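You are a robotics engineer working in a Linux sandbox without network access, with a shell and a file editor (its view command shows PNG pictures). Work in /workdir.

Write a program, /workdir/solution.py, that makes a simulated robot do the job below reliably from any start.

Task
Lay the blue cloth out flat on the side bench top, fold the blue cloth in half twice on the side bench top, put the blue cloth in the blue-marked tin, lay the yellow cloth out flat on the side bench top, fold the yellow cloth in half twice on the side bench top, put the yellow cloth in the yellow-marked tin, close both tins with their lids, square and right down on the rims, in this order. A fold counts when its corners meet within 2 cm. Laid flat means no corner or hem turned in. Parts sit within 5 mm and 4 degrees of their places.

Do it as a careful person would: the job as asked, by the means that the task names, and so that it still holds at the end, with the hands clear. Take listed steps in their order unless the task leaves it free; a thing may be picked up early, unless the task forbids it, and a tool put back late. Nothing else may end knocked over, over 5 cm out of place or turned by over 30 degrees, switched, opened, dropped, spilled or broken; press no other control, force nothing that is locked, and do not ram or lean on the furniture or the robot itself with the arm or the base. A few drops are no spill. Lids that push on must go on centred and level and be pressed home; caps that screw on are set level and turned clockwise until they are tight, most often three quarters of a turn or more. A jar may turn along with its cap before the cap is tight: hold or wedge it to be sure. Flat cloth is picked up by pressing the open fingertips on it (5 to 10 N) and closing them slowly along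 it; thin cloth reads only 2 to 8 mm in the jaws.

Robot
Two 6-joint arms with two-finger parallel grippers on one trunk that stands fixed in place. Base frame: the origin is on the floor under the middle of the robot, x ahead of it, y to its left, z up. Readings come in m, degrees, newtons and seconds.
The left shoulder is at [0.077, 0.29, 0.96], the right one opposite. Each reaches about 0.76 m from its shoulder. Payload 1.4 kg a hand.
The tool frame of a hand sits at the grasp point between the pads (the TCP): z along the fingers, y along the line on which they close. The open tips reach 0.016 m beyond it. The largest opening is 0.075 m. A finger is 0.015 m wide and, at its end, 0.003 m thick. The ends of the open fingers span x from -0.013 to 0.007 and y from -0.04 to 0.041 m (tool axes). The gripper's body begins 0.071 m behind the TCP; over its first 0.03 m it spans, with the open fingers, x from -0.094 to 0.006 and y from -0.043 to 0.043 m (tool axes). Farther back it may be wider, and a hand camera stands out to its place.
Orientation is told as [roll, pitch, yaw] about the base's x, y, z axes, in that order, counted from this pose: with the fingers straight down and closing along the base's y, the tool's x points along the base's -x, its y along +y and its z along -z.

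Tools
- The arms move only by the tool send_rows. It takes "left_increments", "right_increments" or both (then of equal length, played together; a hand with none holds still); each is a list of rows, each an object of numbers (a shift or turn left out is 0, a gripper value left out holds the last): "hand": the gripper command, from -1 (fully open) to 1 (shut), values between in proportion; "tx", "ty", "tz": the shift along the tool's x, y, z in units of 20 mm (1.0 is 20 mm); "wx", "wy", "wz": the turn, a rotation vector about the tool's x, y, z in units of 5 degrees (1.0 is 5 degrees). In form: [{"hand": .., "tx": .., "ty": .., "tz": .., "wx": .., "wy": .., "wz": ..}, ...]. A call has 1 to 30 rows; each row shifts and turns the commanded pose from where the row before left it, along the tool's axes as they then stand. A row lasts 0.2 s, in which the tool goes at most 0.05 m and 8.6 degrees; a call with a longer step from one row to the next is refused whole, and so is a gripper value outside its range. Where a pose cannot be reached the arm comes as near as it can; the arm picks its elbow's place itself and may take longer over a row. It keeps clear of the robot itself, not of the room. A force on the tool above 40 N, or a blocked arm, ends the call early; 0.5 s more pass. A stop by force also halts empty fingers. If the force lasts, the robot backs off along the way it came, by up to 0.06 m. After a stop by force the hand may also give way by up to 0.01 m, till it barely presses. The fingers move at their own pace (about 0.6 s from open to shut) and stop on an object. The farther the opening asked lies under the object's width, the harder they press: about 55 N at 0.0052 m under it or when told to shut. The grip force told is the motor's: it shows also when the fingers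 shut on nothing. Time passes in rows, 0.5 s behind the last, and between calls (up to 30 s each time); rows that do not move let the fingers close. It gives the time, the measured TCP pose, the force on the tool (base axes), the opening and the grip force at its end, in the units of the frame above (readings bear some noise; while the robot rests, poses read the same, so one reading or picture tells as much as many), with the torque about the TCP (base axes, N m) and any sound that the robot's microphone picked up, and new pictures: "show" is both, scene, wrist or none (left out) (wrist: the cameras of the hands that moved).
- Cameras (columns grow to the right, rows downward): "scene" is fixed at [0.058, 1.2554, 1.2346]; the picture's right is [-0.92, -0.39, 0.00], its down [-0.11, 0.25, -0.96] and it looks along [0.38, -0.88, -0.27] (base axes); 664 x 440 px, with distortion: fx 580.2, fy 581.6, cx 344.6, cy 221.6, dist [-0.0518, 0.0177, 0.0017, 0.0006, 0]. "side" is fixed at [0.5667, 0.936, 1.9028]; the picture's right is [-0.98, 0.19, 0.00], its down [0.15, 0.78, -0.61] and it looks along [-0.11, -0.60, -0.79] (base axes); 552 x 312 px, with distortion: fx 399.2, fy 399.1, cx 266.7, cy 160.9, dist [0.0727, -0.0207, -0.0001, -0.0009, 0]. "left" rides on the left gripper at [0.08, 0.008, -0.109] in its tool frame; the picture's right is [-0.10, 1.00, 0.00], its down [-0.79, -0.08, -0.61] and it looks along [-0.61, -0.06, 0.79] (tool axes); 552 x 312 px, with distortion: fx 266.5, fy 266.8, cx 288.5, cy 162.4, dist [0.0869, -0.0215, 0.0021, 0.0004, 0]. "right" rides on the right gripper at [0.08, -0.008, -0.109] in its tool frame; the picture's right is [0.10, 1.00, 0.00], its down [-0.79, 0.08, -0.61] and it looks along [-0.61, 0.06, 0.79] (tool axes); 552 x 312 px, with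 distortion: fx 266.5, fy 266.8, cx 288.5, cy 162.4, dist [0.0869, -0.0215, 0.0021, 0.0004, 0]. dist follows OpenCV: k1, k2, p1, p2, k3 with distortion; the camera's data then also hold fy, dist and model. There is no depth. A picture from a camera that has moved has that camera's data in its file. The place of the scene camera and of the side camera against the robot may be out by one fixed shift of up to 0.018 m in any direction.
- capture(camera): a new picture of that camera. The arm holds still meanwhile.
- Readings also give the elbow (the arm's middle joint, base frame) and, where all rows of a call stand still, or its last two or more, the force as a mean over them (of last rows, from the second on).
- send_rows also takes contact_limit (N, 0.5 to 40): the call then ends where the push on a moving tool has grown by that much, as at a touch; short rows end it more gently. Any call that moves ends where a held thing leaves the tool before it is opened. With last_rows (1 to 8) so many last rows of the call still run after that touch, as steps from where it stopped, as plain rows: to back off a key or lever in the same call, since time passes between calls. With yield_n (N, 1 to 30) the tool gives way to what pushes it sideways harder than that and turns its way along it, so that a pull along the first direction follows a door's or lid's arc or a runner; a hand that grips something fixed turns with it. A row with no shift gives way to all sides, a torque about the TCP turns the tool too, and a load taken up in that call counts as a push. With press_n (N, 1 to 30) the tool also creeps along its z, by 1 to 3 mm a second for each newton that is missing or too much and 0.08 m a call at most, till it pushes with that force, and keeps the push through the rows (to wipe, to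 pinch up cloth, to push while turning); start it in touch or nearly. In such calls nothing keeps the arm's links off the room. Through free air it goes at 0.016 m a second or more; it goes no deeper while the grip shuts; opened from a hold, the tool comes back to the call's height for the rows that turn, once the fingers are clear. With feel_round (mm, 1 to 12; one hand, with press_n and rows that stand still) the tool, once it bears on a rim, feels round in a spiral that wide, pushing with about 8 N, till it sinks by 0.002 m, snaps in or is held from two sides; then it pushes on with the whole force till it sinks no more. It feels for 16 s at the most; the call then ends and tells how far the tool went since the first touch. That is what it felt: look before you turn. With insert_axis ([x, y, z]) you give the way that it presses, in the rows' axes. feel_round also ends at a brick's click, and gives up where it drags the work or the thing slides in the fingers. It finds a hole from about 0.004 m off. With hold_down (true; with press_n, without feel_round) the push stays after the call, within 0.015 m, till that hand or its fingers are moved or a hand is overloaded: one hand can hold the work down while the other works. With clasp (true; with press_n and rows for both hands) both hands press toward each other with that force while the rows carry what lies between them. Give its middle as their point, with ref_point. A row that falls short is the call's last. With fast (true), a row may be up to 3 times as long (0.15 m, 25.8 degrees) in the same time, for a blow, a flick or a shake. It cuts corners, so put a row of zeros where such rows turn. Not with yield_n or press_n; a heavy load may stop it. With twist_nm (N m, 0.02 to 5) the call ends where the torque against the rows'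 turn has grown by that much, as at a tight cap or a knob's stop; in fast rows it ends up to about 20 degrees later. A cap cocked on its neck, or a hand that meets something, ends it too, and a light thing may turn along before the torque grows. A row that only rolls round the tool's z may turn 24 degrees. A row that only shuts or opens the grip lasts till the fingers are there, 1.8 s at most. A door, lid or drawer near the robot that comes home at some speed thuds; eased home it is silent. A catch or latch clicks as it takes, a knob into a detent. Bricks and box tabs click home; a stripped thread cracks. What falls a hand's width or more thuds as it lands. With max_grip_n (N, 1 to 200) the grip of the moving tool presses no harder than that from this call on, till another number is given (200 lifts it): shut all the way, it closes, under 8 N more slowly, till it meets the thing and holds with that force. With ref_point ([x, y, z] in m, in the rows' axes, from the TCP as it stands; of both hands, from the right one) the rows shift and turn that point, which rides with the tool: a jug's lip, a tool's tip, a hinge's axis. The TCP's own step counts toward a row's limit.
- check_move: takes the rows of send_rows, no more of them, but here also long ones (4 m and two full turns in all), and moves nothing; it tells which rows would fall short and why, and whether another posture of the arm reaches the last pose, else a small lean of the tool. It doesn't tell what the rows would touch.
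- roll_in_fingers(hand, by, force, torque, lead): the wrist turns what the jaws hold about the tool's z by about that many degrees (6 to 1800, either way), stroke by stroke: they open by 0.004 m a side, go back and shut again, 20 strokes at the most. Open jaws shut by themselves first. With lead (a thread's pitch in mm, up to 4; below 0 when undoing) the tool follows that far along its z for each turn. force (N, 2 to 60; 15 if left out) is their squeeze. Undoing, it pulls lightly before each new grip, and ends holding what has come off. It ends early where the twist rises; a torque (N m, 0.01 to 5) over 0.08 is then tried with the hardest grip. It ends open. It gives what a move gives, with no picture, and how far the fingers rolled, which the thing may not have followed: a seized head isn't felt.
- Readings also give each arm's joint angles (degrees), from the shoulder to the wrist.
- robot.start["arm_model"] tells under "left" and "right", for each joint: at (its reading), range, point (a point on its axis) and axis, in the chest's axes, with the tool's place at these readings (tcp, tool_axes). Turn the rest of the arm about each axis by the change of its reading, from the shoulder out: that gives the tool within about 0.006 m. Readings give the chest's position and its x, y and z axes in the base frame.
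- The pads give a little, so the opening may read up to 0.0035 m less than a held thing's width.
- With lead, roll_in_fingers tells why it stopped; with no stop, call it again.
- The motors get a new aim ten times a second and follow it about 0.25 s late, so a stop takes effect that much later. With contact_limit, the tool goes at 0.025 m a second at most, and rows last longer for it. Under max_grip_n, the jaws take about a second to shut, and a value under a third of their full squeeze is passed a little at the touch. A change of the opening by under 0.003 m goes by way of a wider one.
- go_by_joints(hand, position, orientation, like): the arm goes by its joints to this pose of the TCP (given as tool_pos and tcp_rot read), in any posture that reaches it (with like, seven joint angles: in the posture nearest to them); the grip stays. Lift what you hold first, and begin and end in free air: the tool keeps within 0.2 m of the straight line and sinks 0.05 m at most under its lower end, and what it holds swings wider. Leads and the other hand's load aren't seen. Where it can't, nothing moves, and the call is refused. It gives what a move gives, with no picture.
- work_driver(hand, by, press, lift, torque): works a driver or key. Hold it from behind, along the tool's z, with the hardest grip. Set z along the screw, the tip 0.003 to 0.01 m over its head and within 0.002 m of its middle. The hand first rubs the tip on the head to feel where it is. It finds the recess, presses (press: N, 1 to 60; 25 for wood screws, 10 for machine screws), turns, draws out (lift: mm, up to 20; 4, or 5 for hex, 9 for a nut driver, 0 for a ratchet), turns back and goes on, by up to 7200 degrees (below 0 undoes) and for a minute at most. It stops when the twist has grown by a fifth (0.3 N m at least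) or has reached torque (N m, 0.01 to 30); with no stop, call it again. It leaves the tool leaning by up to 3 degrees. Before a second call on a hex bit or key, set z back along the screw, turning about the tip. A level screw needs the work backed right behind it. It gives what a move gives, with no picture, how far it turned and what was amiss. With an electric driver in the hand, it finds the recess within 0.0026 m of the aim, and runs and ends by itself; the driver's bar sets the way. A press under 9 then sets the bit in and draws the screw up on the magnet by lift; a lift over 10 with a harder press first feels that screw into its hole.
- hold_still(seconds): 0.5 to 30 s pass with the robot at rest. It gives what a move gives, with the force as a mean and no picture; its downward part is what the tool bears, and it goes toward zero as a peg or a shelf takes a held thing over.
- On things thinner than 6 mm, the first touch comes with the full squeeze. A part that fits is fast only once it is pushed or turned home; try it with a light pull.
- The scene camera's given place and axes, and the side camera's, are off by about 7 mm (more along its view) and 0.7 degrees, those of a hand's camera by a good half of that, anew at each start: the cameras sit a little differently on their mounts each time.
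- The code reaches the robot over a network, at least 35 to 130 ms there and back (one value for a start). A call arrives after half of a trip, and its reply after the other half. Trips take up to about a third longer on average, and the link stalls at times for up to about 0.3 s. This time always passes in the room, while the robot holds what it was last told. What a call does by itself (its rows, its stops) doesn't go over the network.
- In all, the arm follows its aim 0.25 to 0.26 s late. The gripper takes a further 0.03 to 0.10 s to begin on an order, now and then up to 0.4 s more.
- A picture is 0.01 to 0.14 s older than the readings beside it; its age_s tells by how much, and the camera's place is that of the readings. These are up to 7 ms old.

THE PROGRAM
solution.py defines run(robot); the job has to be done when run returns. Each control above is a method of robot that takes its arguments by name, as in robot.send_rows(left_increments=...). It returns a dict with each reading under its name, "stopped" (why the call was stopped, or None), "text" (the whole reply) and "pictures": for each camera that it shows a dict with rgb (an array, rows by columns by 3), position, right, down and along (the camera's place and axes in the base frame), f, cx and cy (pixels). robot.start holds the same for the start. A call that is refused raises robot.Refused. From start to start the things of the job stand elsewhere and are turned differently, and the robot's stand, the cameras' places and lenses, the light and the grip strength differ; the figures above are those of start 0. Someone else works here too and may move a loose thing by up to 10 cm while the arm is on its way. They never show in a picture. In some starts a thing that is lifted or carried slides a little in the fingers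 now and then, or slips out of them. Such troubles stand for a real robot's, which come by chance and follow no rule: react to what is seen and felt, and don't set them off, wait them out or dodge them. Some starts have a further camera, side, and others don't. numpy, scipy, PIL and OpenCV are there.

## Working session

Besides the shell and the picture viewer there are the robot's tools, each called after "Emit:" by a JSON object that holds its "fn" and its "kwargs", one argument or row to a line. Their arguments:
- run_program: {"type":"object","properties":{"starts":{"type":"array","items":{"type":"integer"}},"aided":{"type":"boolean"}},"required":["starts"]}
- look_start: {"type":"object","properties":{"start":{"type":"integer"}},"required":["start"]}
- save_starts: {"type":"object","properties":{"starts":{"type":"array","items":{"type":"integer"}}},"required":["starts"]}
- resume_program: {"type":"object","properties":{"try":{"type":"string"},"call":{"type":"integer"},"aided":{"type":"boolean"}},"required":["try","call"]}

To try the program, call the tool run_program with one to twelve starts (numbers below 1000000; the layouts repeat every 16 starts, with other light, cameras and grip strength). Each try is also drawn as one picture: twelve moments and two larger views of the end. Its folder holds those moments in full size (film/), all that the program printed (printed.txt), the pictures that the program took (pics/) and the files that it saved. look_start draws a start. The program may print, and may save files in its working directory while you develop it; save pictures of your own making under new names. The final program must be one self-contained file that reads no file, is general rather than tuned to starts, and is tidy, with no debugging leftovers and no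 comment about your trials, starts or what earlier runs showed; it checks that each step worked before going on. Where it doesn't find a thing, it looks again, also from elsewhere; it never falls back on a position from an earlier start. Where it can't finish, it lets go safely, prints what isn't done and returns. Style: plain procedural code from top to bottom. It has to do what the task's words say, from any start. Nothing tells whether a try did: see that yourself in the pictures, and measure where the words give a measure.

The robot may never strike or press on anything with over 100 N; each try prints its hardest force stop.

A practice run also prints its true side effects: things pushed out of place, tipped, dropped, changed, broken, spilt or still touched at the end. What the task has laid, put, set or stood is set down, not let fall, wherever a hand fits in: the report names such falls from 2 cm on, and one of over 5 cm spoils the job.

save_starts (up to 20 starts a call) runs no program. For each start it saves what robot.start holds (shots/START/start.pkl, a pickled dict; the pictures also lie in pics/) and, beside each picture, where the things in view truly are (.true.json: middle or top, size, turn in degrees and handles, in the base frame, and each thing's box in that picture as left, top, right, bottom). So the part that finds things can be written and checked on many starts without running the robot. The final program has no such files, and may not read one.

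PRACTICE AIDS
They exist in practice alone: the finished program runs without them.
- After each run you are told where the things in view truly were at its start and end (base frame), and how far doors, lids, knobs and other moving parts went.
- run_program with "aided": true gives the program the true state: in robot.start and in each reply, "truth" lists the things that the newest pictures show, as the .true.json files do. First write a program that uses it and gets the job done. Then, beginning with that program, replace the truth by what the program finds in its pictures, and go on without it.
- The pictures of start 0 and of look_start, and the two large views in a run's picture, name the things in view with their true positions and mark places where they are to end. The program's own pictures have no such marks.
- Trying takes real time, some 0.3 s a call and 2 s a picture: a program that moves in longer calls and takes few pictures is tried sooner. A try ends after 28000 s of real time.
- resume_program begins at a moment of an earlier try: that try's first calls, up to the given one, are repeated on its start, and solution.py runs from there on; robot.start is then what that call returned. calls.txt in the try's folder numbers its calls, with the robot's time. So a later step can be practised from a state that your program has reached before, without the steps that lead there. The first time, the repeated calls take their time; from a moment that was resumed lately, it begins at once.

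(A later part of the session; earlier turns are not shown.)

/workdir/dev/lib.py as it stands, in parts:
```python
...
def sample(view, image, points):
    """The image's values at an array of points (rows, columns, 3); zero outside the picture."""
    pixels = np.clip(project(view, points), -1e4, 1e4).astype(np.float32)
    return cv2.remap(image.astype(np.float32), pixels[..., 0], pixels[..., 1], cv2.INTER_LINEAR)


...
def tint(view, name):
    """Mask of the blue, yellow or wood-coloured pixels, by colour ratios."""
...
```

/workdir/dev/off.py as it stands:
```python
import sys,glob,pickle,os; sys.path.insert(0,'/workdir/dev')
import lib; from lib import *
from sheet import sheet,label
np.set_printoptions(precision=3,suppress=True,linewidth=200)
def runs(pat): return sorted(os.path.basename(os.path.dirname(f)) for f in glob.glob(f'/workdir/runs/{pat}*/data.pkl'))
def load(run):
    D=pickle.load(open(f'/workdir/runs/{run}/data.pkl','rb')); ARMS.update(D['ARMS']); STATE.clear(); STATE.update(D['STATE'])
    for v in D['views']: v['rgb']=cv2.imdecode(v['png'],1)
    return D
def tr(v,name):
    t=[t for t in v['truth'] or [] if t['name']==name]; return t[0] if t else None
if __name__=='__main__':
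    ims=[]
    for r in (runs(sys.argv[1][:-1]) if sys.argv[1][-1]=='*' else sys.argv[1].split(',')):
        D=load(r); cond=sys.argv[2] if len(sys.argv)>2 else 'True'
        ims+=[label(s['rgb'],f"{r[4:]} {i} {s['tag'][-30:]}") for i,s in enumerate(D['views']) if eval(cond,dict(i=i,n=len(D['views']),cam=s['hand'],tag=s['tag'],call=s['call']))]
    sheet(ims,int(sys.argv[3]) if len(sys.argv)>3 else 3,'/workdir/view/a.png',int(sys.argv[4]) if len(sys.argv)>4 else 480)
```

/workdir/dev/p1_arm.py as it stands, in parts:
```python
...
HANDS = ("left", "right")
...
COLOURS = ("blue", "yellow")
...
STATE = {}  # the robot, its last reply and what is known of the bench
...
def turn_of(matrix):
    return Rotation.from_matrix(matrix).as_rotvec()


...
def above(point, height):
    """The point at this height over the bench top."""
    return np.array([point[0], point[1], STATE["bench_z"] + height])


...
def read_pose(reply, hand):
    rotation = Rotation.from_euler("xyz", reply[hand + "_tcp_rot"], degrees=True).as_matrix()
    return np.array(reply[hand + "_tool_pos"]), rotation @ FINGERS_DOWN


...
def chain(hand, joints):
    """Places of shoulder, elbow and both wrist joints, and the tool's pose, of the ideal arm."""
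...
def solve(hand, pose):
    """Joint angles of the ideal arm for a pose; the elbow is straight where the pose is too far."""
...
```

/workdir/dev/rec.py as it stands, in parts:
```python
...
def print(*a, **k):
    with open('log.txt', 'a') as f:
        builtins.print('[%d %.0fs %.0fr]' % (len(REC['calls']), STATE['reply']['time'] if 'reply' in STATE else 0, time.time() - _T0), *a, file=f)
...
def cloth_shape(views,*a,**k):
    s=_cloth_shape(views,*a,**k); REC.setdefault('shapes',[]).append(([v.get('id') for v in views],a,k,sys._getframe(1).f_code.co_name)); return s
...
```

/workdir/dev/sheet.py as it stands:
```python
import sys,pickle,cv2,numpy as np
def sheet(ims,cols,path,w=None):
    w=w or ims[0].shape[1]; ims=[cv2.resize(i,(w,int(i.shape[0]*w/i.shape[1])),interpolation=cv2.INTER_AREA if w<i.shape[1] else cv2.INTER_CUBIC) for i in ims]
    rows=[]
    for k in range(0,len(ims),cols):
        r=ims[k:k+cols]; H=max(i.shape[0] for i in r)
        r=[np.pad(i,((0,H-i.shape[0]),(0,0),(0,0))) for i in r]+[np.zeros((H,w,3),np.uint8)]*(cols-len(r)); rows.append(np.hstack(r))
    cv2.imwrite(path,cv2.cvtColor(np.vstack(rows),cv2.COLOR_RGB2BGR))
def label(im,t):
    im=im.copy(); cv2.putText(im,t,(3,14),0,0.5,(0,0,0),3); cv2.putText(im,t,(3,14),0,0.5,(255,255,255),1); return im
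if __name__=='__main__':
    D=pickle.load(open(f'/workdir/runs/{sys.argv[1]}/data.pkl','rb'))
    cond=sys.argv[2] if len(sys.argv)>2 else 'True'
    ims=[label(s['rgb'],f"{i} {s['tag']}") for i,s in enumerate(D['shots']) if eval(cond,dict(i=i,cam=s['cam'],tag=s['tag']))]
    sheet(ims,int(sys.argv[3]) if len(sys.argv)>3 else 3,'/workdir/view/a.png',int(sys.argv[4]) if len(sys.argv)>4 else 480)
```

Emit:
{"fn": "run_program", "kwargs": {
  "starts": [0,2,4,6,9,13],
  "aided": true
}}

```text
start 0: the program ran to its end; ended at 340 s after 200 calls; force stops 1, the hardest at 40 N; side effects: none; picture: runs/009_start0/film.png
truly, at the start (base frame, m): blue cloth middle [0.391, 0.293, 0.744], its own corners [[0.364, 0.39, 0.733], [0.393, 0.325, 0.731], [0.427, 0.254, 0.742], [0.334, 0.336, 0.731]], 29% lying open; side bench top top [0.534, -0.04, 0.73], turned -90.0 degrees; blue-marked tin top [0.404, -0.22, 0.733], turned -90.0 degrees; yellow cloth middle [0.631, 0.311, 0.746], its own corners [[0.539, 0.385, 0.738], [0.576, 0.339, 0.731], [0.733, 0.276, 0.731], [0.698, 0.356, 0.732]], 30% lying open; yellow-marked tin top [0.586, -0.22, 0.733], turned -90.0 degrees; square tin lid middle [0.395, -0.431, 0.747], turned -93.0 degrees; square tin lid middle [0.638, -0.43, 0.747], turned 92.0 degrees; strapped tin pair middle [0.495, -0.22, 0.75], turned -90.0 degrees
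truly, at the end (base frame, m): blue cloth middle [0.443, 0.033, 0.737], its own corners [[0.36, 0.023, 0.733], [0.342, 0.131, 0.731], [0.565, 0.138, 0.731], [0.544, -0.063, 0.731]], 67% lying open; side bench top top [0.534, -0.04, 0.73], turned -90.0 degrees; blue-marked tin top [0.404, -0.22, 0.733], turned -90.0 degrees; yellow cloth middle [0.631, 0.311, 0.746], its own corners [[0.539, 0.385, 0.738], [0.576, 0.339, 0.731], [0.733, 0.276, 0.731], [0.698, 0.356, 0.732]], 30% lying open; yellow-marked tin top [0.586, -0.22, 0.733], turned -90.0 degrees; square tin lid middle [0.395, -0.431, 0.747], turned -93.0 degrees; square tin lid middle [0.638, -0.43, 0.747], turned 92.0 degrees; strapped tin pair middle [0.495, -0.22, 0.75], turned -90.0 degrees

start 2: the program ran to its end; ended at 321 s after 193 calls; force stops 0; side effects: none; picture: runs/009_start2/film.png
truly, at the start (base frame, m): blue cloth middle [0.307, 0.226, 0.745], its own corners [[0.269, 0.335, 0.731], [0.321, 0.257, 0.731], [0.359, 0.08, 0.731], [0.24, 0.247, 0.733]], 42% lying open; side bench top top [0.484, -0.04, 0.73], turned -90.0 degrees; blue-marked tin top [0.354, -0.22, 0.733], turned -90.0 degrees; yellow cloth middle [0.537, 0.342, 0.744], its own corners [[0.426, 0.349, 0.731], [0.479, 0.336, 0.731], [0.64, 0.364, 0.731], [0.564, 0.425, 0.731]], 31% lying open; yellow-marked tin top [0.536, -0.22, 0.733], turned -90.0 degrees; square tin lid middle [0.396, -0.425, 0.747], turned -178.0 degrees; square tin lid middle [0.645, -0.42, 0.747], turned 7.0 degrees; strapped tin pair middle [0.445, -0.22, 0.75], turned -90.0 degrees
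truly, at the end (base frame, m): blue cloth middle [0.396, 0.097, 0.737], its own corners [[0.343, 0.258, 0.744], [0.436, 0.103, 0.731], [0.484, -0.034, 0.731], [0.339, 0.076, 0.731]], 45% lying open; side bench top top [0.484, -0.04, 0.73], turned -90.0 degrees; blue-marked tin top [0.354, -0.22, 0.733], turned -90.0 degrees; yellow cloth middle [0.537, 0.342, 0.744], its own corners [[0.426, 0.349, 0.731], [0.479, 0.336, 0.731], [0.64, 0.364, 0.731], [0.564, 0.425, 0.731]], 31% lying open; yellow-marked tin top [0.536, -0.22, 0.733], turned -90.0 degrees; square tin lid middle [0.396, -0.425, 0.747], turned -178.0 degrees; square tin lid middle [0.645, -0.42, 0.747], turned 7.0 degrees; strapped tin pair middle [0.445, -0.22, 0.75], turned -90.0 degrees

start 4: the program ran to its end; ended at 314 s after 205 calls; force stops 0; side effects: none; picture: runs/009_start4/film.png
truly, at the start (base frame, m): blue cloth middle [0.264, 0.274, 0.744], its own corners [[0.217, 0.357, 0.731], [0.272, 0.301, 0.731], [0.297, 0.221, 0.746], [0.225, 0.326, 0.731]], 30% lying open; side bench top top [0.434, 0.01, 0.73], turned -90.0 degrees; blue-marked tin top [0.304, -0.17, 0.733], turned -90.0 degrees; yellow cloth middle [0.51, 0.283, 0.744], its own corners [[0.408, 0.342, 0.732], [0.432, 0.307, 0.731], [0.611, 0.282, 0.731], [0.588, 0.325, 0.732]], 27% lying open; yellow-marked tin top [0.486, -0.17, 0.733], turned -90.0 degrees; square tin lid middle [0.279, -0.377, 0.747], turned -93.0 degrees; square tin lid middle [0.581, -0.374, 0.747], turned -97.0 degrees; strapped tin pair middle [0.395, -0.17, 0.75], turned -90.0 degrees
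truly, at the end (base frame, m): blue cloth middle [0.361, 0.069, 0.733], its own corners [[0.297, 0.224, 0.731], [0.49, 0.122, 0.74], [0.416, -0.087, 0.735], [0.315, 0.017, 0.734]], 79% lying open; side bench top top [0.434, 0.01, 0.73], turned -90.0 degrees; blue-marked tin top [0.304, -0.171, 0.733], turned -90.0 degrees; yellow cloth middle [0.51, 0.283, 0.744], its own corners [[0.408, 0.342, 0.732], [0.432, 0.307, 0.731], [0.611, 0.282, 0.731], [0.588, 0.325, 0.732]], 27% lying open; yellow-marked tin top [0.486, -0.17, 0.733], turned -90.0 degrees; square tin lid middle [0.279, -0.377, 0.747], turned -93.0 degrees; square tin lid middle [0.581, -0.374, 0.747], turned -97.0 degrees; strapped tin pair middle [0.395, -0.17, 0.75], turned -90.0 degrees

start 6: the program ran to its end; ended at 285 s after 179 calls; force stops 0; side effects: none; picture: runs/009_start6/film.png
truly, at the start (base frame, m): blue cloth middle [0.386, 0.224, 0.745], its own corners [[0.341, 0.307, 0.731], [0.382, 0.243, 0.731], [0.387, 0.202, 0.757], [0.324, 0.278, 0.731]], 31% lying open; side bench top top [0.534, -0.14, 0.73], turned -90.0 degrees; blue-marked tin top [0.404, -0.32, 0.733], turned -90.0 degrees; yellow cloth middle [0.571, 0.174, 0.748], its own corners [[0.51, 0.262, 0.731], [0.531, 0.204, 0.731], [0.648, 0.132, 0.733], [0.535, 0.2, 0.758]], 21% lying open; yellow-marked tin top [0.586, -0.32, 0.733], turned -90.0 degrees; square tin lid middle [0.398, -0.525, 0.747], turned -80.0 degrees; square tin lid middle [0.645, -0.525, 0.747], turned -100.0 degrees; strapped tin pair middle [0.495, -0.32, 0.75], turned -90.0 degrees
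truly, at the end (base frame, m): blue cloth middle [0.428, -0.005, 0.736], its own corners [[0.36, 0.143, 0.734], [0.526, -0.011, 0.731], [0.468, -0.028, 0.731], [0.352, -0.089, 0.731]], 56% lying open; side bench top top [0.534, -0.14, 0.73], turned -90.0 degrees; blue-marked tin top [0.404, -0.32, 0.733], turned -90.0 degrees; yellow cloth middle [0.571, 0.174, 0.748], its own corners [[0.51, 0.262, 0.731], [0.531, 0.204, 0.731], [0.648, 0.132, 0.733], [0.535, 0.2, 0.758]], 21% lying open; yellow-marked tin top [0.586, -0.32, 0.733], turned -90.0 degrees; square tin lid middle [0.398, -0.525, 0.747], turned -80.0 degrees; square tin lid middle [0.645, -0.525, 0.747], turned -100.0 degrees; strapped tin pair middle [0.495, -0.32, 0.75], turned -90.0 degrees

start 9: the program ran to its end; ended at 317 s after 179 calls; force stops 0; side effects: none; picture: runs/009_start9/film.png
truly, at the start (base frame, m): blue cloth middle [0.427, 0.18, 0.746], its own corners [[0.399, 0.284, 0.731], [0.412, 0.207, 0.731], [0.438, 0.054, 0.78], [0.374, 0.233, 0.731]], 33% lying open; side bench top top [0.534, -0.09, 0.73], turned -90.0 degrees; blue-marked tin top [0.404, -0.27, 0.733], turned -90.0 degrees; yellow cloth middle [0.669, 0.225, 0.744], its own corners [[0.571, 0.286, 0.734], [0.595, 0.222, 0.731], [0.757, 0.194, 0.731], [0.76, 0.288, 0.732]], 38% lying open; yellow-marked tin top [0.586, -0.27, 0.733], turned -90.0 degrees; square tin lid middle [0.384, -0.486, 0.747], turned -95.0 degrees; square tin lid middle [0.652, -0.471, 0.747], turned -98.0 degrees; strapped tin pair middle [0.495, -0.27, 0.75], turned -90.0 degrees
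truly, at the end (base frame, m): blue cloth middle [0.434, 0.065, 0.736], its own corners [[0.485, -0.013, 0.733], [0.377, 0.01, 0.731], [0.354, 0.218, 0.737], [0.382, 0.034, 0.731]], 42% lying open; side bench top top [0.534, -0.09, 0.73], turned -90.0 degrees; blue-marked tin top [0.404, -0.27, 0.733], turned -90.0 degrees; yellow cloth middle [0.669, 0.225, 0.744], its own corners [[0.571, 0.286, 0.734], [0.595, 0.222, 0.731], [0.757, 0.194, 0.731], [0.76, 0.288, 0.732]], 38% lying open; yellow-marked tin top [0.586, -0.27, 0.733], turned -90.0 degrees; square tin lid middle [0.384, -0.486, 0.747], turned -95.0 degrees; square tin lid middle [0.652, -0.471, 0.747], turned -98.0 degrees; strapped tin pair middle [0.495, -0.27, 0.75], turned -90.0 degrees

start 13: the program ran to its end; ended at 337 s after 197 calls; force stops 0; side effects: none; picture: runs/009_start13/film.png
truly, at the start (base frame, m): blue cloth middle [0.438, 0.181, 0.746], its own corners [[0.403, 0.288, 0.731], [0.45, 0.211, 0.73], [0.48, 0.13, 0.736], [0.364, 0.218, 0.731]], 31% lying open; side bench top top [0.534, -0.14, 0.73], turned -90.0 degrees; blue-marked tin top [0.404, -0.32, 0.733], turned -90.0 degrees; yellow cloth middle [0.658, 0.204, 0.744], its own corners [[0.538, 0.207, 0.735], [0.596, 0.169, 0.731], [0.761, 0.204, 0.731], [0.698, 0.306, 0.732]], 39% lying open; yellow-marked tin top [0.586, -0.32, 0.733], turned -90.0 degrees; square tin lid middle [0.378, -0.539, 0.747], turned -90.0 degrees; square tin lid middle [0.607, -0.54, 0.747], turned -89.0 degrees; strapped tin pair middle [0.495, -0.32, 0.75], turned -90.0 degrees
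truly, at the end (base frame, m): blue cloth middle [0.473, -0.025, 0.734], its own corners [[0.405, -0.012, 0.731], [0.527, -0.183, 0.731], [0.339, -0.036, 0.734], [0.5, 0.14, 0.734]], 63% lying open; side bench top top [0.534, -0.14, 0.73], turned -90.0 degrees; blue-marked tin top [0.404, -0.32, 0.733], turned -90.0 degrees; yellow cloth middle [0.658, 0.204, 0.744], its own corners [[0.538, 0.207, 0.735], [0.596, 0.169, 0.731], [0.761, 0.204, 0.731], [0.698, 0.306, 0.732]], 39% lying open; yellow-marked tin top [0.586, -0.32, 0.733], turned -90.0 degrees; square tin lid middle [0.378, -0.539, 0.747], turned -90.0 degrees; square tin lid middle [0.607, -0.54, 0.747], turned -89.0 degrees; strapped tin pair middle [0.495, -0.32, 0.75], turned -90.0 degrees
```

```bash
cd /workdir; for s in 0 2 4 6 9 13; do echo == $s; grep -v MARK runs/009_start$s/log.txt | sed 's/ [0-9]*s [0-9]*r\]/]/g' | cut -c1-170; done; python3 dev/shapes.py '009*' True 5 280
```

```text
== 0
[60] calibrated on 1232 sightings, misfit 0.22, bench top at 0.730
[67] bench 0.26723345949425165 0.783233459494252 {'blue': array([0.378, 0.287]), 'yellow': array([0.634, 0.308])}
[69] empty 0.0 33.5
[76] state open 0.29 top 41 sides [ 62.  71.  79. 124.] diag [150.  60.] z [ 3.  1. 12.  1.] gaps [0.075, 0.075]
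[79] left [0.335 0.332] doubt 2.4
[80]    true corner 3 off 6 mm z 1
[85]    holds left True 0.0016 54.9 [-0.005  0.005 -0.004]
[92] done True
[104] state open 0.46 top 43 sides [136. 142. 114. 200.] diag [120. 271.] z [1. 1. 2. 1.] gaps [0.075, 0.075]
[107] left [ 0.49  -0.005] doubt 6.6
[108]    true corner 1 off 33 mm z 1
[114]    holds left True 0.0021 10.4 [-0.013 -0.021 -0.005]
[122] done True
[134] state open 0.51 top 31 sides [200.  80. 135. 142.] diag [ 58. 275.] z [1. 1. 1. 1.] gaps [0.0746, 0.075]
[137] left [0.317 0.178] doubt 6.9
[138]    true corner 0 off 68 mm z 1
[143]    holds left False 0.0 40.4 [ 0.041  0.014 -0.044]
[144] done False
[146]    holds left True 0.0 40.6 [ 0.052  0.01  -0.007]
[157] state open 0.51 top 30 sides [200.  81. 135. 142.] diag [ 58. 275.] z [1. 1. 1. 1.] gaps [0.075, 0.075]
[158] way -1
[162] left [0.384 0.28 ] doubt 4.3
[163]    true corner 1 off 11 mm z 1
[164] right [0.309 0.173] doubt 4.8
[165]    true corner 0 off 74 mm z 1
[171]    holds left True 0.002 55.8 [-0.008  0.002  0.001]
[173]    holds right True 0.0023 55.1 [ 0.041  0.02  -0.02 ]
[180] taut at 0.22999999999999998 0.11920242142035438 [3.1, -15.1, 1.8] [-4.3, 11.1, -3.4]
[181] taut open 0.15 top 309 sides [204.  58. 189. 160.] diag [206. 231.] z [282. 286. 107.  89.] gaps [0.002, 0.0023]
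[182]    >> left hand out of reach, approached as far as the arm can: row 20 (row 20: the arm would meet the other arm; short by 0.023 m and 2.0 degrees)
[182] move cut short: out of reach
[182] done False
[186] move cut short: stopped in row 1 (right hand): the force on the tool passed its limit at 40 N (the readings are from after the stop); the commanded pose is now the 
[187]    >> right hand out of reach, approached as far as the arm can: row 1 (row 1: the arm would meet the other arm; short by 0.012 m and 1.0 degrees)
[187] move cut short: stopped in row 1 (left hand): the arm was blocked (arm near the other arm); the commanded pose is now the measured one
[199] state open 0.67 top 29 sides [203. 110. 223. 202.] diag [235. 280.] z [3. 1. 1. 1.] gaps [0.075, 0.0749]
== 2
[60] calibrated on 1291 sightings, misfit 0.22, bench top at 0.729
[68] bench 0.21451975180726873 0.7265197518072692 {'blue': array([0.296, 0.206]), 'yellow': array([0.535, 0.351])}
[70] empty 0.0 38.4
[77] state open 0.42 top 50 sides [ 93.  94. 181. 205.] diag [270.  82.] z [1. 1. 1. 3.] gaps [0.0749, 0.0749]
[78] way -1
[80] left [0.234 0.245] doubt 3.8
[81]    true corner 3 off 6 mm z 3
[82] right [0.349 0.082] doubt 2.4
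[83]    true corner 2 off 2 mm z 1
[88] move cut short: stopped in row 3 (left hand): the held thing left the tool; the commanded pose is now the measured one
[88] done False
[90]    holds left True 0.0 30.1 [-0.014  0.022 -0.004]
[92]    holds right True 0.0 31.4 [ 0.005  0.001 -0.   ]
[106] state open 0.41 top 49 sides [ 95.  85. 159. 171.] diag [240.  75.] z [1. 1. 1. 2.] gaps [0.0749, 0.0749]
[109] left [0.276 0.328] doubt 3.4
[110]    true corner 0 off 5 mm z 1
[116]    holds left True 0.0018 4.0 [-0.004  0.003 -0.001]
[123] done True
[135] state open 0.41 top 23 sides [164. 167. 151. 199.] diag [316.  79.] z [15.  1.  7.  0.] gaps [0.0746, 0.0749]
[138] left [0.358 0.251] doubt 5.0
[139]    true corner 0 off 11 mm z 15
[145]    holds left True 0.0018 40.2 [-0.006  0.006  0.016]
[152] done True
[164] state open 0.43 top 42 sides [181. 177. 129. 175.] diag [306.  97.] z [12.  1.  5.  1.] gaps [0.0746, 0.0749]
[165] way 1
[167] left [0.339 0.262] doubt 3.9
[168]    true corner 0 off 7 mm z 12
[169] right [ 0.472 -0.009] doubt 2.7
[170]    true corner 2 off 2 mm z 5
[176]    holds left False 0.0 32.3 [-0.016  0.018 -0.029]
[177] done False
[179]    holds left True 0.0 32.3 [0.002 0.014 0.001]
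[181]    holds right True 0.0008 52.1 [ 0.004 -0.041 -0.02 ]
[192] state open 0.45 top 21 sides [183. 181. 145. 182.] diag [325. 101.] z [14.  1.  1.  1.] gaps [0.0749, 0.0749]
== 4
[63] calibrated on 1294 sightings, misfit 0.32, bench top at 0.732
[70] bench 0.16492857086376178 0.6809285708637622 {'blue': array([0.247, 0.263]), 'yellow': array([0.504, 0.288])}
[72] empty 0.0 39.4
[79] state open 0.3 top 45 sides [ 32.  78.  85. 128.] diag [158.  53.] z [ 1.  1. 16.  1.] gaps [0.075, 0.075]
[82] left [0.215 0.354] doubt 3.2
[83]    true corner 0 off 11 mm z 1
[88]    holds left False 0.0 31.4 [-0.031  0.01  -0.041]
[89] done False
[91]    holds left True 0.0 31.1 [-0.018 -0.011 -0.01 ]
[96] move cut short: stopped in row 15 (left hand): the arm was blocked (arm near the robot's body); the commanded pose is now the measured one
[104] state open 0.3 top 36 sides [ 29.  72.  83. 131.] diag [152.  57.] z [ 1.  0. 16.  1.] gaps [0.075, 0.075]
[107] left [0.278 0.366] doubt 3.7
[108]    true corner 1 off 64 mm z 0
[113]    holds left True 0.0016 48.6 [-0.008 -0.039 -0.042]
[120] done True
[132] state open 0.42 top 54 sides [168. 147. 118.  99.] diag [256.  72.] z [ 1.  1.  1. 11.] gaps [0.0748, 0.075]
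[133] way -1
[135] left [0.304 0.248] doubt 4.3
[136]    true corner 0 off 8 mm z 1
[137] right [0.462 0.054] doubt 2.7
[138]    true corner 2 off 1 mm z 1
[146]    holds left True 0.0006 47.4 [-0.018  0.011 -0.001]
[148]    holds right True 0.0016 51.1 [-0.006  0.     0.017]
[151]    holds left True 0.0004 46.7 [0.004 0.034 0.005]
[155]    holds left False 0.0004 46.7 [0.016 0.043 0.01 ]
[156] done False
[158]    holds left False 0.0004 46.1 [0.029 0.035 0.015]
[169] state open 0.45 top 34 sides [172. 169. 146. 149.] diag [308.  19.] z [ 1.  1. 34. 11.] gaps [0.075, 0.0744]
[170] way -1
[172] left [0.39  0.233] doubt 5.0
[173]    true corner 0 off 38 mm z 1
[174] right [0.339 0.038] doubt 5.3
[175]    true corner 3 off 60 mm z 11
[181]    holds left True 0.0018 45.6 [0.002 0.03  0.005]
[183]    holds right True 0.0016 44.5 [-0.003  0.035 -0.029]
[190] taut at 0.22999999999999998 0.20919346993756288 [2.8, -2.9, 1.3] [-1.3, 1.9, -1.4]
[191] taut open 0.2 top 305 sides [196. 211. 211. 125.] diag [314. 174.] z [289. 108. 195. 259.] gaps [0.0016, 0.0016]
[196] done True
[204] state open 0.79 top 21 sides [208. 218. 222. 145.] diag [333. 204.] z [ 1. 10.  5.  4.] gaps [0.075, 0.075]
== 6
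[60] calibrated on 1250 sightings, misfit 0.28, bench top at 0.726
[67] bench 0.2798245768166347 0.7918245768166352 {'blue': array([0.384, 0.223]), 'yellow': array([0.59 , 0.173])}
[69] empty 0.0 34.2
[76] state open 0.31 top 45 sides [ 34.  76.  49. 102.] diag [118.  68.] z [ 1.  1. 27.  1.] gaps [0.0749, 0.075]
[79] left [0.352 0.307] doubt 3.0
[80]    true corner 0 off 1 mm z 1
[83] move cut short: stopped in row 9 (left hand): the held thing left the tool; the commanded pose is now the measured one
[83] done False
[85]    holds left True 0.0 35.5 [-0.009  0.012 -0.009]
[97] state open 0.32 top 37 sides [ 45.  76.  45. 106.] diag [117.  76.] z [1. 1. 7. 1.] gaps [0.075, 0.075]
[100] left [0.357 0.309] doubt 2.0
[101]    true corner 0 off 2 mm z 1
[106]    holds left False 0.0 34.6 [-0.036  0.016 -0.042]
[107] done False
[109]    holds left True 0.0 34.5 [-0.02   0.018 -0.008]
[120] state open 0.33 top 37 sides [ 50.  76.  51. 108.] diag [122.  80.] z [1. 1. 7. 1.] gaps [0.075, 0.075]
[123] left [0.345 0.313] doubt 2.6
[124]    true corner 0 off 2 mm z 1
[132]    holds left True 0.0015 50.5 [ 0.001  0.002 -0.001]
[139] done True
[151] state open 0.54 top 36 sides [240. 226.  61. 132.] diag [206. 192.] z [4. 1. 1. 1.] gaps [0.0747, 0.075]
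[152] way -1
[154] left [0.382 0.152] doubt 3.7
[155]    true corner 0 off 2 mm z 4
[156] right [ 0.362 -0.085] doubt 4.2
[157]    true corner 3 off 2 mm z 1
[163]    holds left False 0.0 38.8 [-0.02   0.009 -0.034]
[164] done False
[166]    holds left True 0.0 38.8 [-0.013  0.002 -0.003]
[178] state open 0.56 top 35 sides [232. 226.  60. 131.] diag [202. 191.] z [4. 1. 1. 1.] gaps [0.075, 0.0749]
== 9
[60] calibrated on 604 sightings, misfit 0.22, bench top at 0.730
[67] bench 0.2683962745804518 0.7843962745804522 {'blue': array([0.418, 0.161]), 'yellow': array([0.676, 0.222])}
[69] empty 0.0 45.8
[76] state open 0.33 top 50 sides [ 57.  78. 163. 196.] diag [238.  46.] z [ 1.  1. 50.  1.] gaps [0.0747, 0.075]
[79] left [0.374 0.225] doubt 2.2
[80]    true corner 3 off 19 mm z 1
[86]    holds left True 0.0015 60.2 [-0.014  0.017 -0.006]
[93] done True
[105] state open 0.55 top 50 sides [ 79. 109. 146. 235.] diag [158. 172.] z [2. 4. 1. 1.] gaps [0.075, 0.075]
[108] left [ 0.322 -0.003] doubt 3.1
[109]    true corner 2 off 11 mm z 1
[115]    holds left True 0.0012 54.0 [-0.006  0.005  0.01 ]
[122] done True
[134] state open 0.41 top 28 sides [110. 108. 214. 202.] diag [272.  12.] z [2. 1. 9. 1.] gaps [0.075, 0.075]
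[137] left [0.366 0.219] doubt 8.9
[138]    true corner 2 off 24 mm z 9
[142] move cut short: stopped in row 3 (left hand): the held thing left the tool; the commanded pose is now the measured one
[142] done False
[144]    holds left True 0.0 26.5 [-0.013  0.032  0.003]
[156] state open 0.41 top 27 sides [114. 112. 206. 192.] diag [269.  15.] z [3. 1. 8. 1.] gaps [0.0747, 0.075]
[159] left [0.383 0.011] doubt 7.6
[160]    true corner 1 off 19 mm z 1
[164] move cut short: stopped in row 9 (left hand): the held thing left the tool; the commanded pose is now the measured one
[164] done False
[166]    holds left True 0.0 43.8 [-0.023  0.005 -0.006]
[178] state open 0.42 top 23 sides [113. 110. 209. 186.] diag [266.  25.] z [3. 1. 7. 1.] gaps [0.075, 0.075]
== 13
[60] calibrated on 1324 sightings, misfit 0.26, bench top at 0.731
[67] bench 0.25283349283107637 0.7808334928310768 {'blue': array([0.421, 0.173]), 'yellow': array([0.665, 0.205])}
[69] empty 0.0 35.9
[76] state open 0.31 top 48 sides [ 80.  90.  87. 146.] diag [176.  86.] z [1. 0. 6. 1.] gaps [0.0745, 0.0749]
[79] left [0.361 0.213] doubt 2.6
[80]    true corner 3 off 4 mm z 1
[85]    holds left True 0.0016 52.0 [-0.008  0.002 -0.007]
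[92] done True
[100] state open 0.46 top 33 sides [128. 149. 113. 155.] diag [108. 252.] z [1. 1. 1. 1.] gaps [0.0749, 0.0749]
[101] way -1
[105] left [0.378 0.158] doubt 4.3
[106]    true corner 3 off 29 mm z 1
[107] right [0.327 0.013] doubt 3.0
[108]    true corner 2 off 4 mm z 1
[114]    holds left True 0.0012 51.8 [-0.016  0.02   0.001]
[116]    holds right True 0.0016 45.4 [-0.023 -0.011 -0.042]
[123] taut at 0.22999999999999998 0.17436136800293783 [2.3, -7.0, 0.4] [3.1, 7.3, 1.0]
[124] taut open 0.3 top 315 sides [152. 106.  80. 193.] diag [ 49. 234.] z [188. 198. 157. 267.] gaps [0.0012, 0.0016]
[129] done True
[137] state open 0.39 top 43 sides [188. 113.  78. 170.] diag [ 42. 212.] z [1. 0. 1. 1.] gaps [0.0749, 0.0749]
[140] left [0.269 0.018] doubt 5.9
[141]    true corner 3 off 6 mm z 1
[146]    holds left True 0.002 52.8 [-0.     0.007 -0.007]
[153] done True
[161] state open 0.42 top 46 sides [109. 175. 188. 125.] diag [ 41. 276.] z [1. 1. 9. 1.] gaps [0.0749, 0.0749]
[162] way 1
[164] left [0.378 0.164] doubt 3.7
[165]    true corner 3 off 29 mm z 1
[166] right [ 0.502 -0.063] doubt 4.6
[167]    true corner 1 off 5 mm z 1
[173]    holds left True 0.0086 45.0 [-0.017  0.015  0.004]
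[175]    holds right True 0.002 52.0 [ 0.    -0.005 -0.003]
[179] taut at 0.22999999999999998 0.23523180673510274 [0.0, 0.5, -1.2] [1.5, 0.5, 1.6]
[182] taut at 0.27499999999999997 0.27447490309117833 [0.3, -2.4, 1.3] [1.1, 0.5, 0.8]
[183] taut open 0.36 top 297 sides [205. 214. 191. 232.] diag [ 80. 298.] z [138. 274. 131. 282.] gaps [0.0082, 0.0016]
[188] done True
[196] state open 0.63 top 22 sides [179. 210. 239. 239.] diag [ 70. 324.] z [1. 1. 4. 4.] gaps [0.0749, 0.0749]
```

View /workdir/view/a.png

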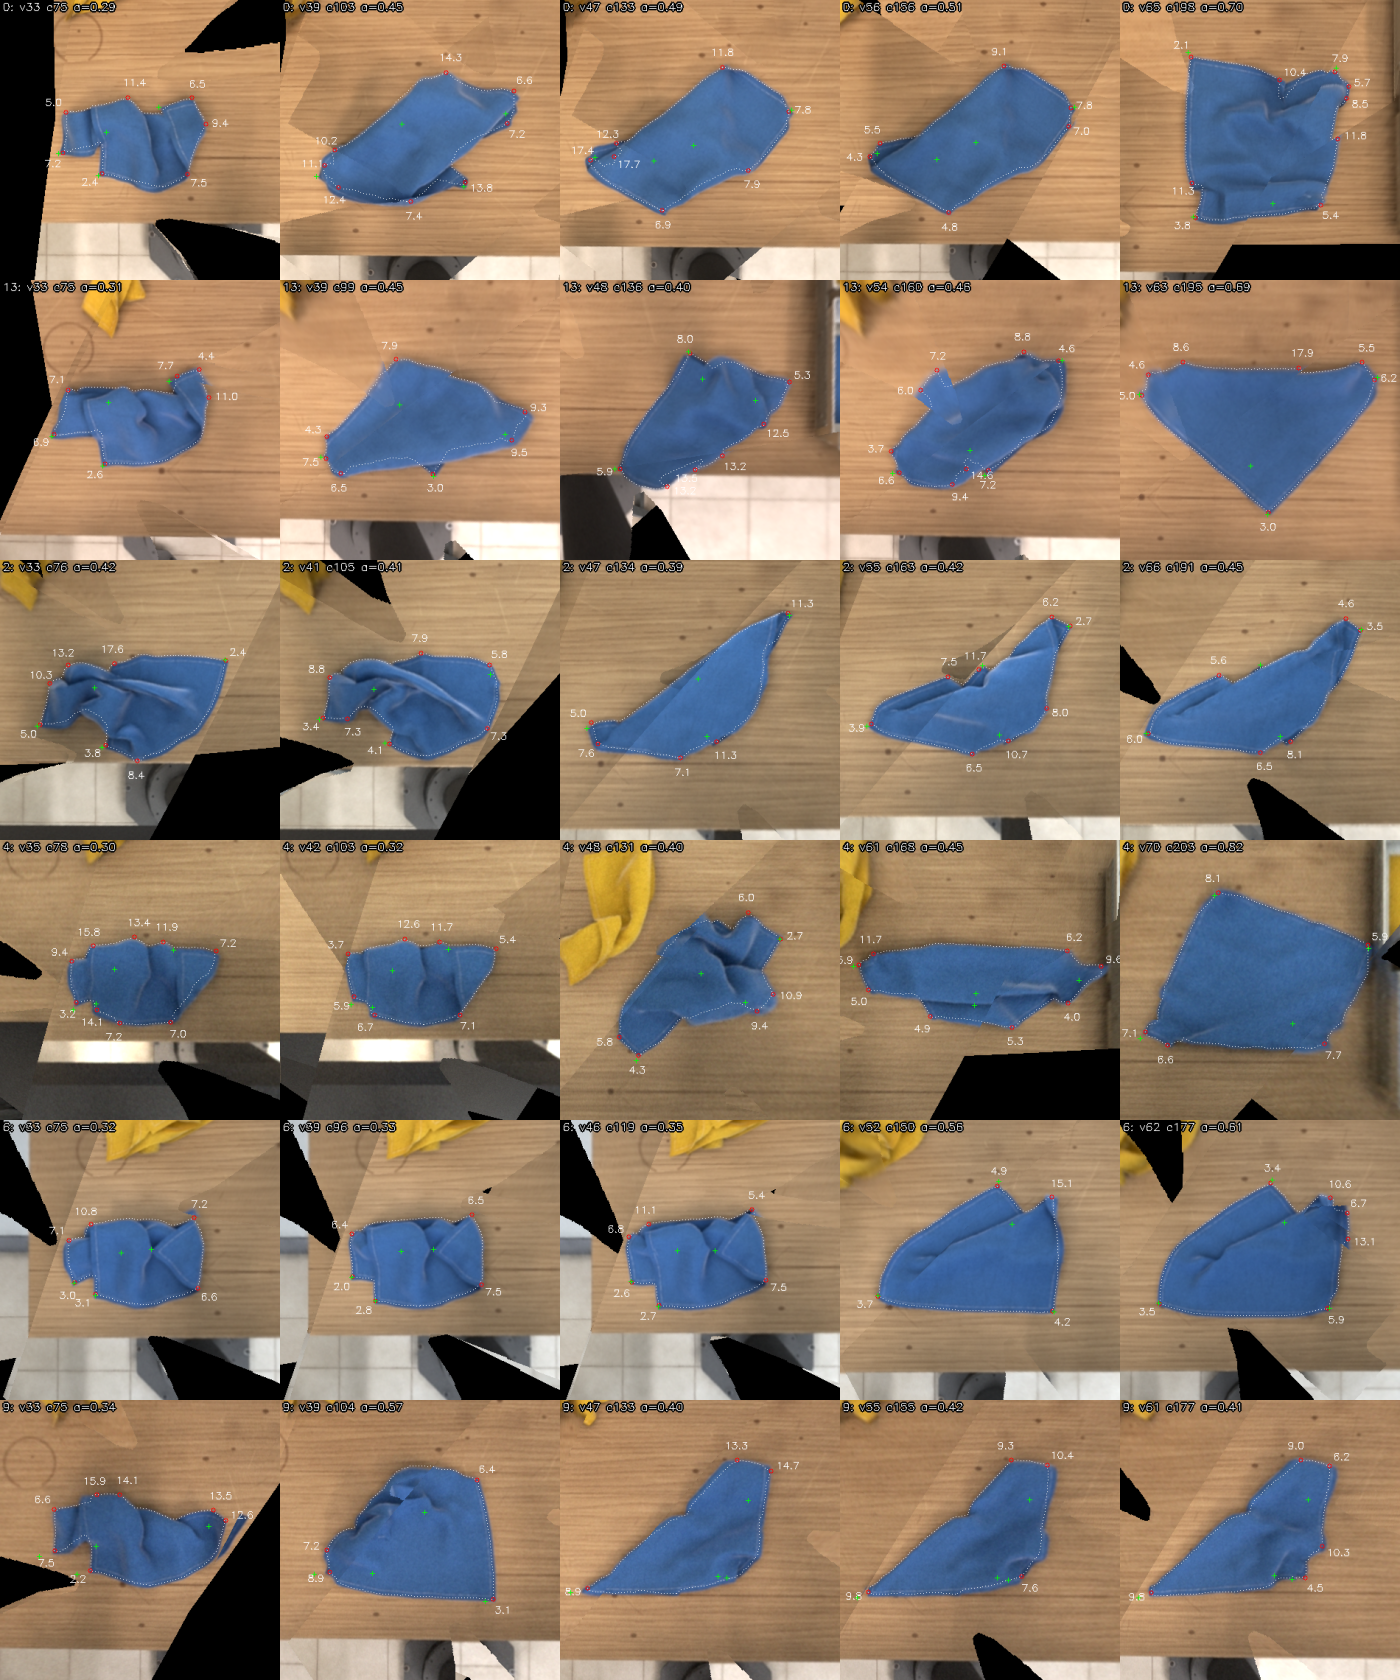

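```bash
cd /workdir/dev; cat > t_a.py <<'E'
from off import *
ims=[]
for r in runs('009'):
    D=load(r); V=[v for v in D['views'] if v['tag'].endswith('pinch_corners')]; v=V[-1]
    ims.append(label(cv2.resize(v['rgb'][40:220,140:440],None,fx=2,fy=2,interpolation=cv2.INTER_CUBIC),r))
    v=[v for v in D['views'] if v['tag'].endswith('views_of')][-2]; m=np.argwhere(tint(v,'blue')).mean(0).astype(int); y=np.clip(m[0]-90,0,132); x=np.clip(m[1]-150,0,252)
    ims.append(label(cv2.resize(v['rgb'][y:y+180,x:x+300],None,fx=2,fy=2,interpolation=cv2.INTER_CUBIC),r))
sheet(ims,3,'/workdir/view/a.png',560)
X=[];Y=[]
for r in runs('009'):
    D=load(r)
    for c in D['calls']:
        if c['name']!='send_rows': continue
        if c['out']['stopped']: break
        for h in HANDS:
            o=c['out']; p=read_pose(o,h); q=solve(h,p); ps=[chain(h,q+1e-4*e)[1] for e in np.eye(6)]
            X.append(solve(h,c['cmd'][h])-q); Y.append([-((a[0]-p[0])@o[h+'_contact_force']+turn_of(a[1]@p[1].T)@o[h+'_ft_torque'])/1e-4 for a in ps])
    print([round(c['out'].get('left_mean force',[0,0,0])[2]) for c in D['calls'] if c['by'][-2:]==['pinch','play']])
X,Y=np.array(X),np.array(Y); print([np.polyfit(X[:,k],Y[:,k],1)[0].round(1) for k in range(6)],[np.corrcoef(X[:,k],Y[:,k])[0,1].round(2) for k in range(6)])
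big=np.abs(Y[:,1])>1.2; print((Y[big]*X[big]).sum(0)/(X[big]**2).sum(0))
E
python3 t_a.py
```

```text
[10, 10, 11, 10]
[11, 11, 12, 12]
[17, 15, 13, 12]Traceback (most recent call last):
  File "/workdir/dev/t_a.py", line 18, in <module>
    print([round(c['out'].get('left_mean force',[0,0,0])[2]) for c in D['calls'] if c['by'][-2:]==['pinch','play']])
                                                                                    ~^^^^^^
KeyError: 'by'
```

View /workdir/view/a.png

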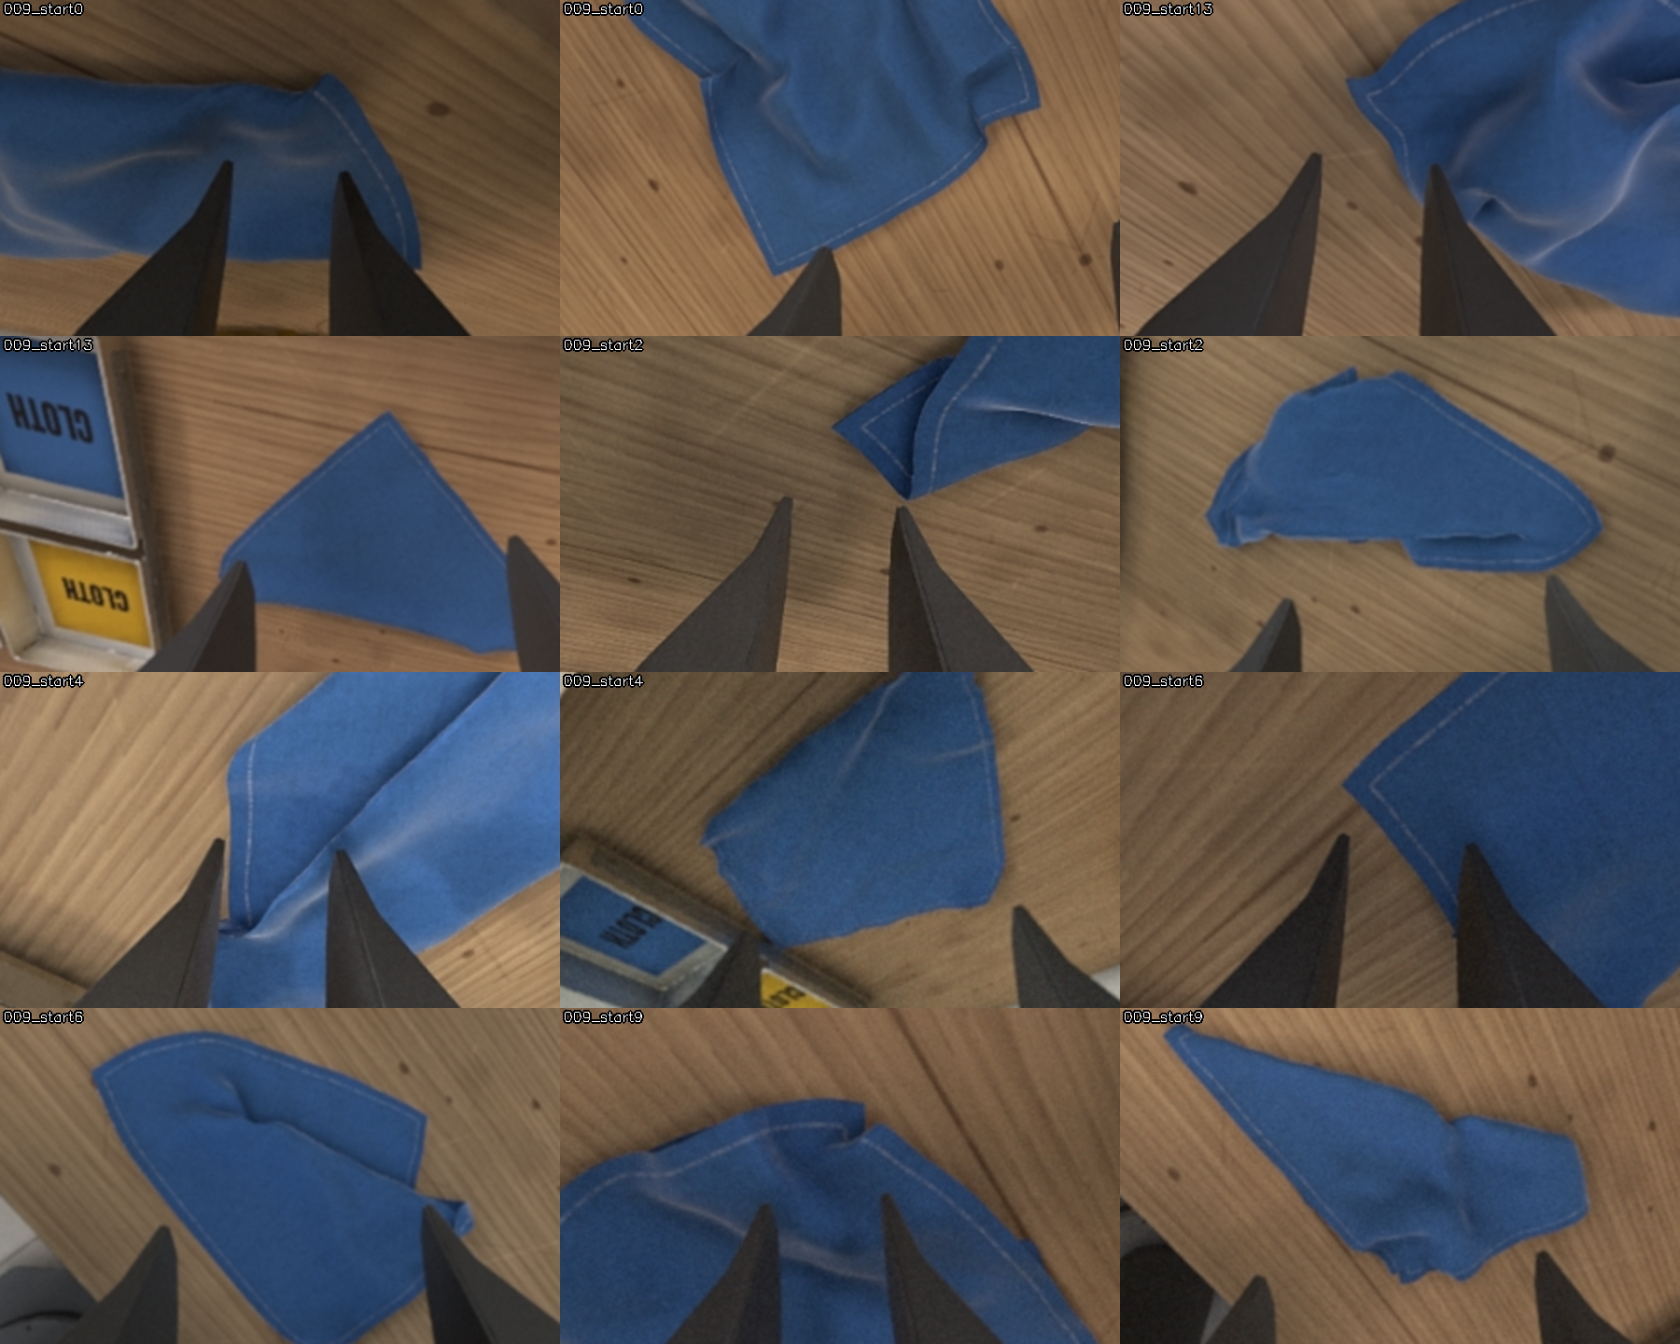

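```bash
cd /workdir/dev; sed -i "s/c\['by'\]\[-2:\]/c.get('by',[])[-2:]/; 2,8d" t_a.py; python3 t_a.py; cat > t_a.py <<'E'
from off import *
ims=[]
for r in runs('009'):
    D=load(r)
    for colour in COLOURS:
        V=[v for v in D['views'] if v['hand']=='left' and v['gap']>0.07 and v['call']>60]
        best=None
        for v in V[:6] if colour=='yellow' else V[-3:]:
            s=cloth_shape([v],colour,STATE['cloths'][colour].mean(0))
            if s is not None and (best is None or s['area']>best[1]['area']): best=v,s
        v,s=best; o=ndimage.gaussian_filter1d(s['outline'],1.5,axis=0,mode='wrap'); t=np.roll(o,-4,0)-np.roll(o,4,0); n=np.c_[-t[:,1],t[:,0]]/np.linalg.norm(t,axis=1)[:,None]
        P=o[None]+np.arange(-2,14,.25)[:,None,None]*1e-3*n[None]; P=np.dstack([P,np.full(P.shape[:2],STATE['bench_z']+.001)])
        im=sample(v,v['rgb'],P); g=ndimage.gaussian_filter1d(im,4,axis=1,mode='wrap')[...,0 if colour=='blue' else 2]; g=np.log(g+5); g=g-np.median(g[16:],axis=0)
        im=np.vstack([np.clip(im*1.4,0,255),np.repeat(np.clip(128+g*500,0,255)[...,None],3,2)]).astype(np.uint8); im=np.pad(im[:,:700],((0,4),(0,max(0,700-im.shape[1])),(0,0)))
        ims.append(label(im,r+' %.2f'%np.linalg.norm(v['place']-above(s['middle'],0))))
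cv2.imwrite('/workdir/view/a.png',np.hstack([np.vstack(ims[0::2]),np.vstack(ims[1::2])])[...,::-1])
E
python3 t_a.py
```

```text
[10, 10, 11, 10]
[11, 11, 12, 12]
[17, 15, 13, 12]
[14, 15, 12, 9]
[13, 12, 15, 10]
[11, 12, 12, 11]
[np.float64(7.7), np.float64(12.4), np.float64(24.9), np.float64(-3.8), np.float64(5.6), np.float64(0.4)] [np.float64(0.29), np.float64(0.33), np.float64(0.67), np.float64(-0.15), np.float64(0.57), np.float64(0.14)]
[46.684 66.871 29.208  6.338 12.491  3.34 ]
```

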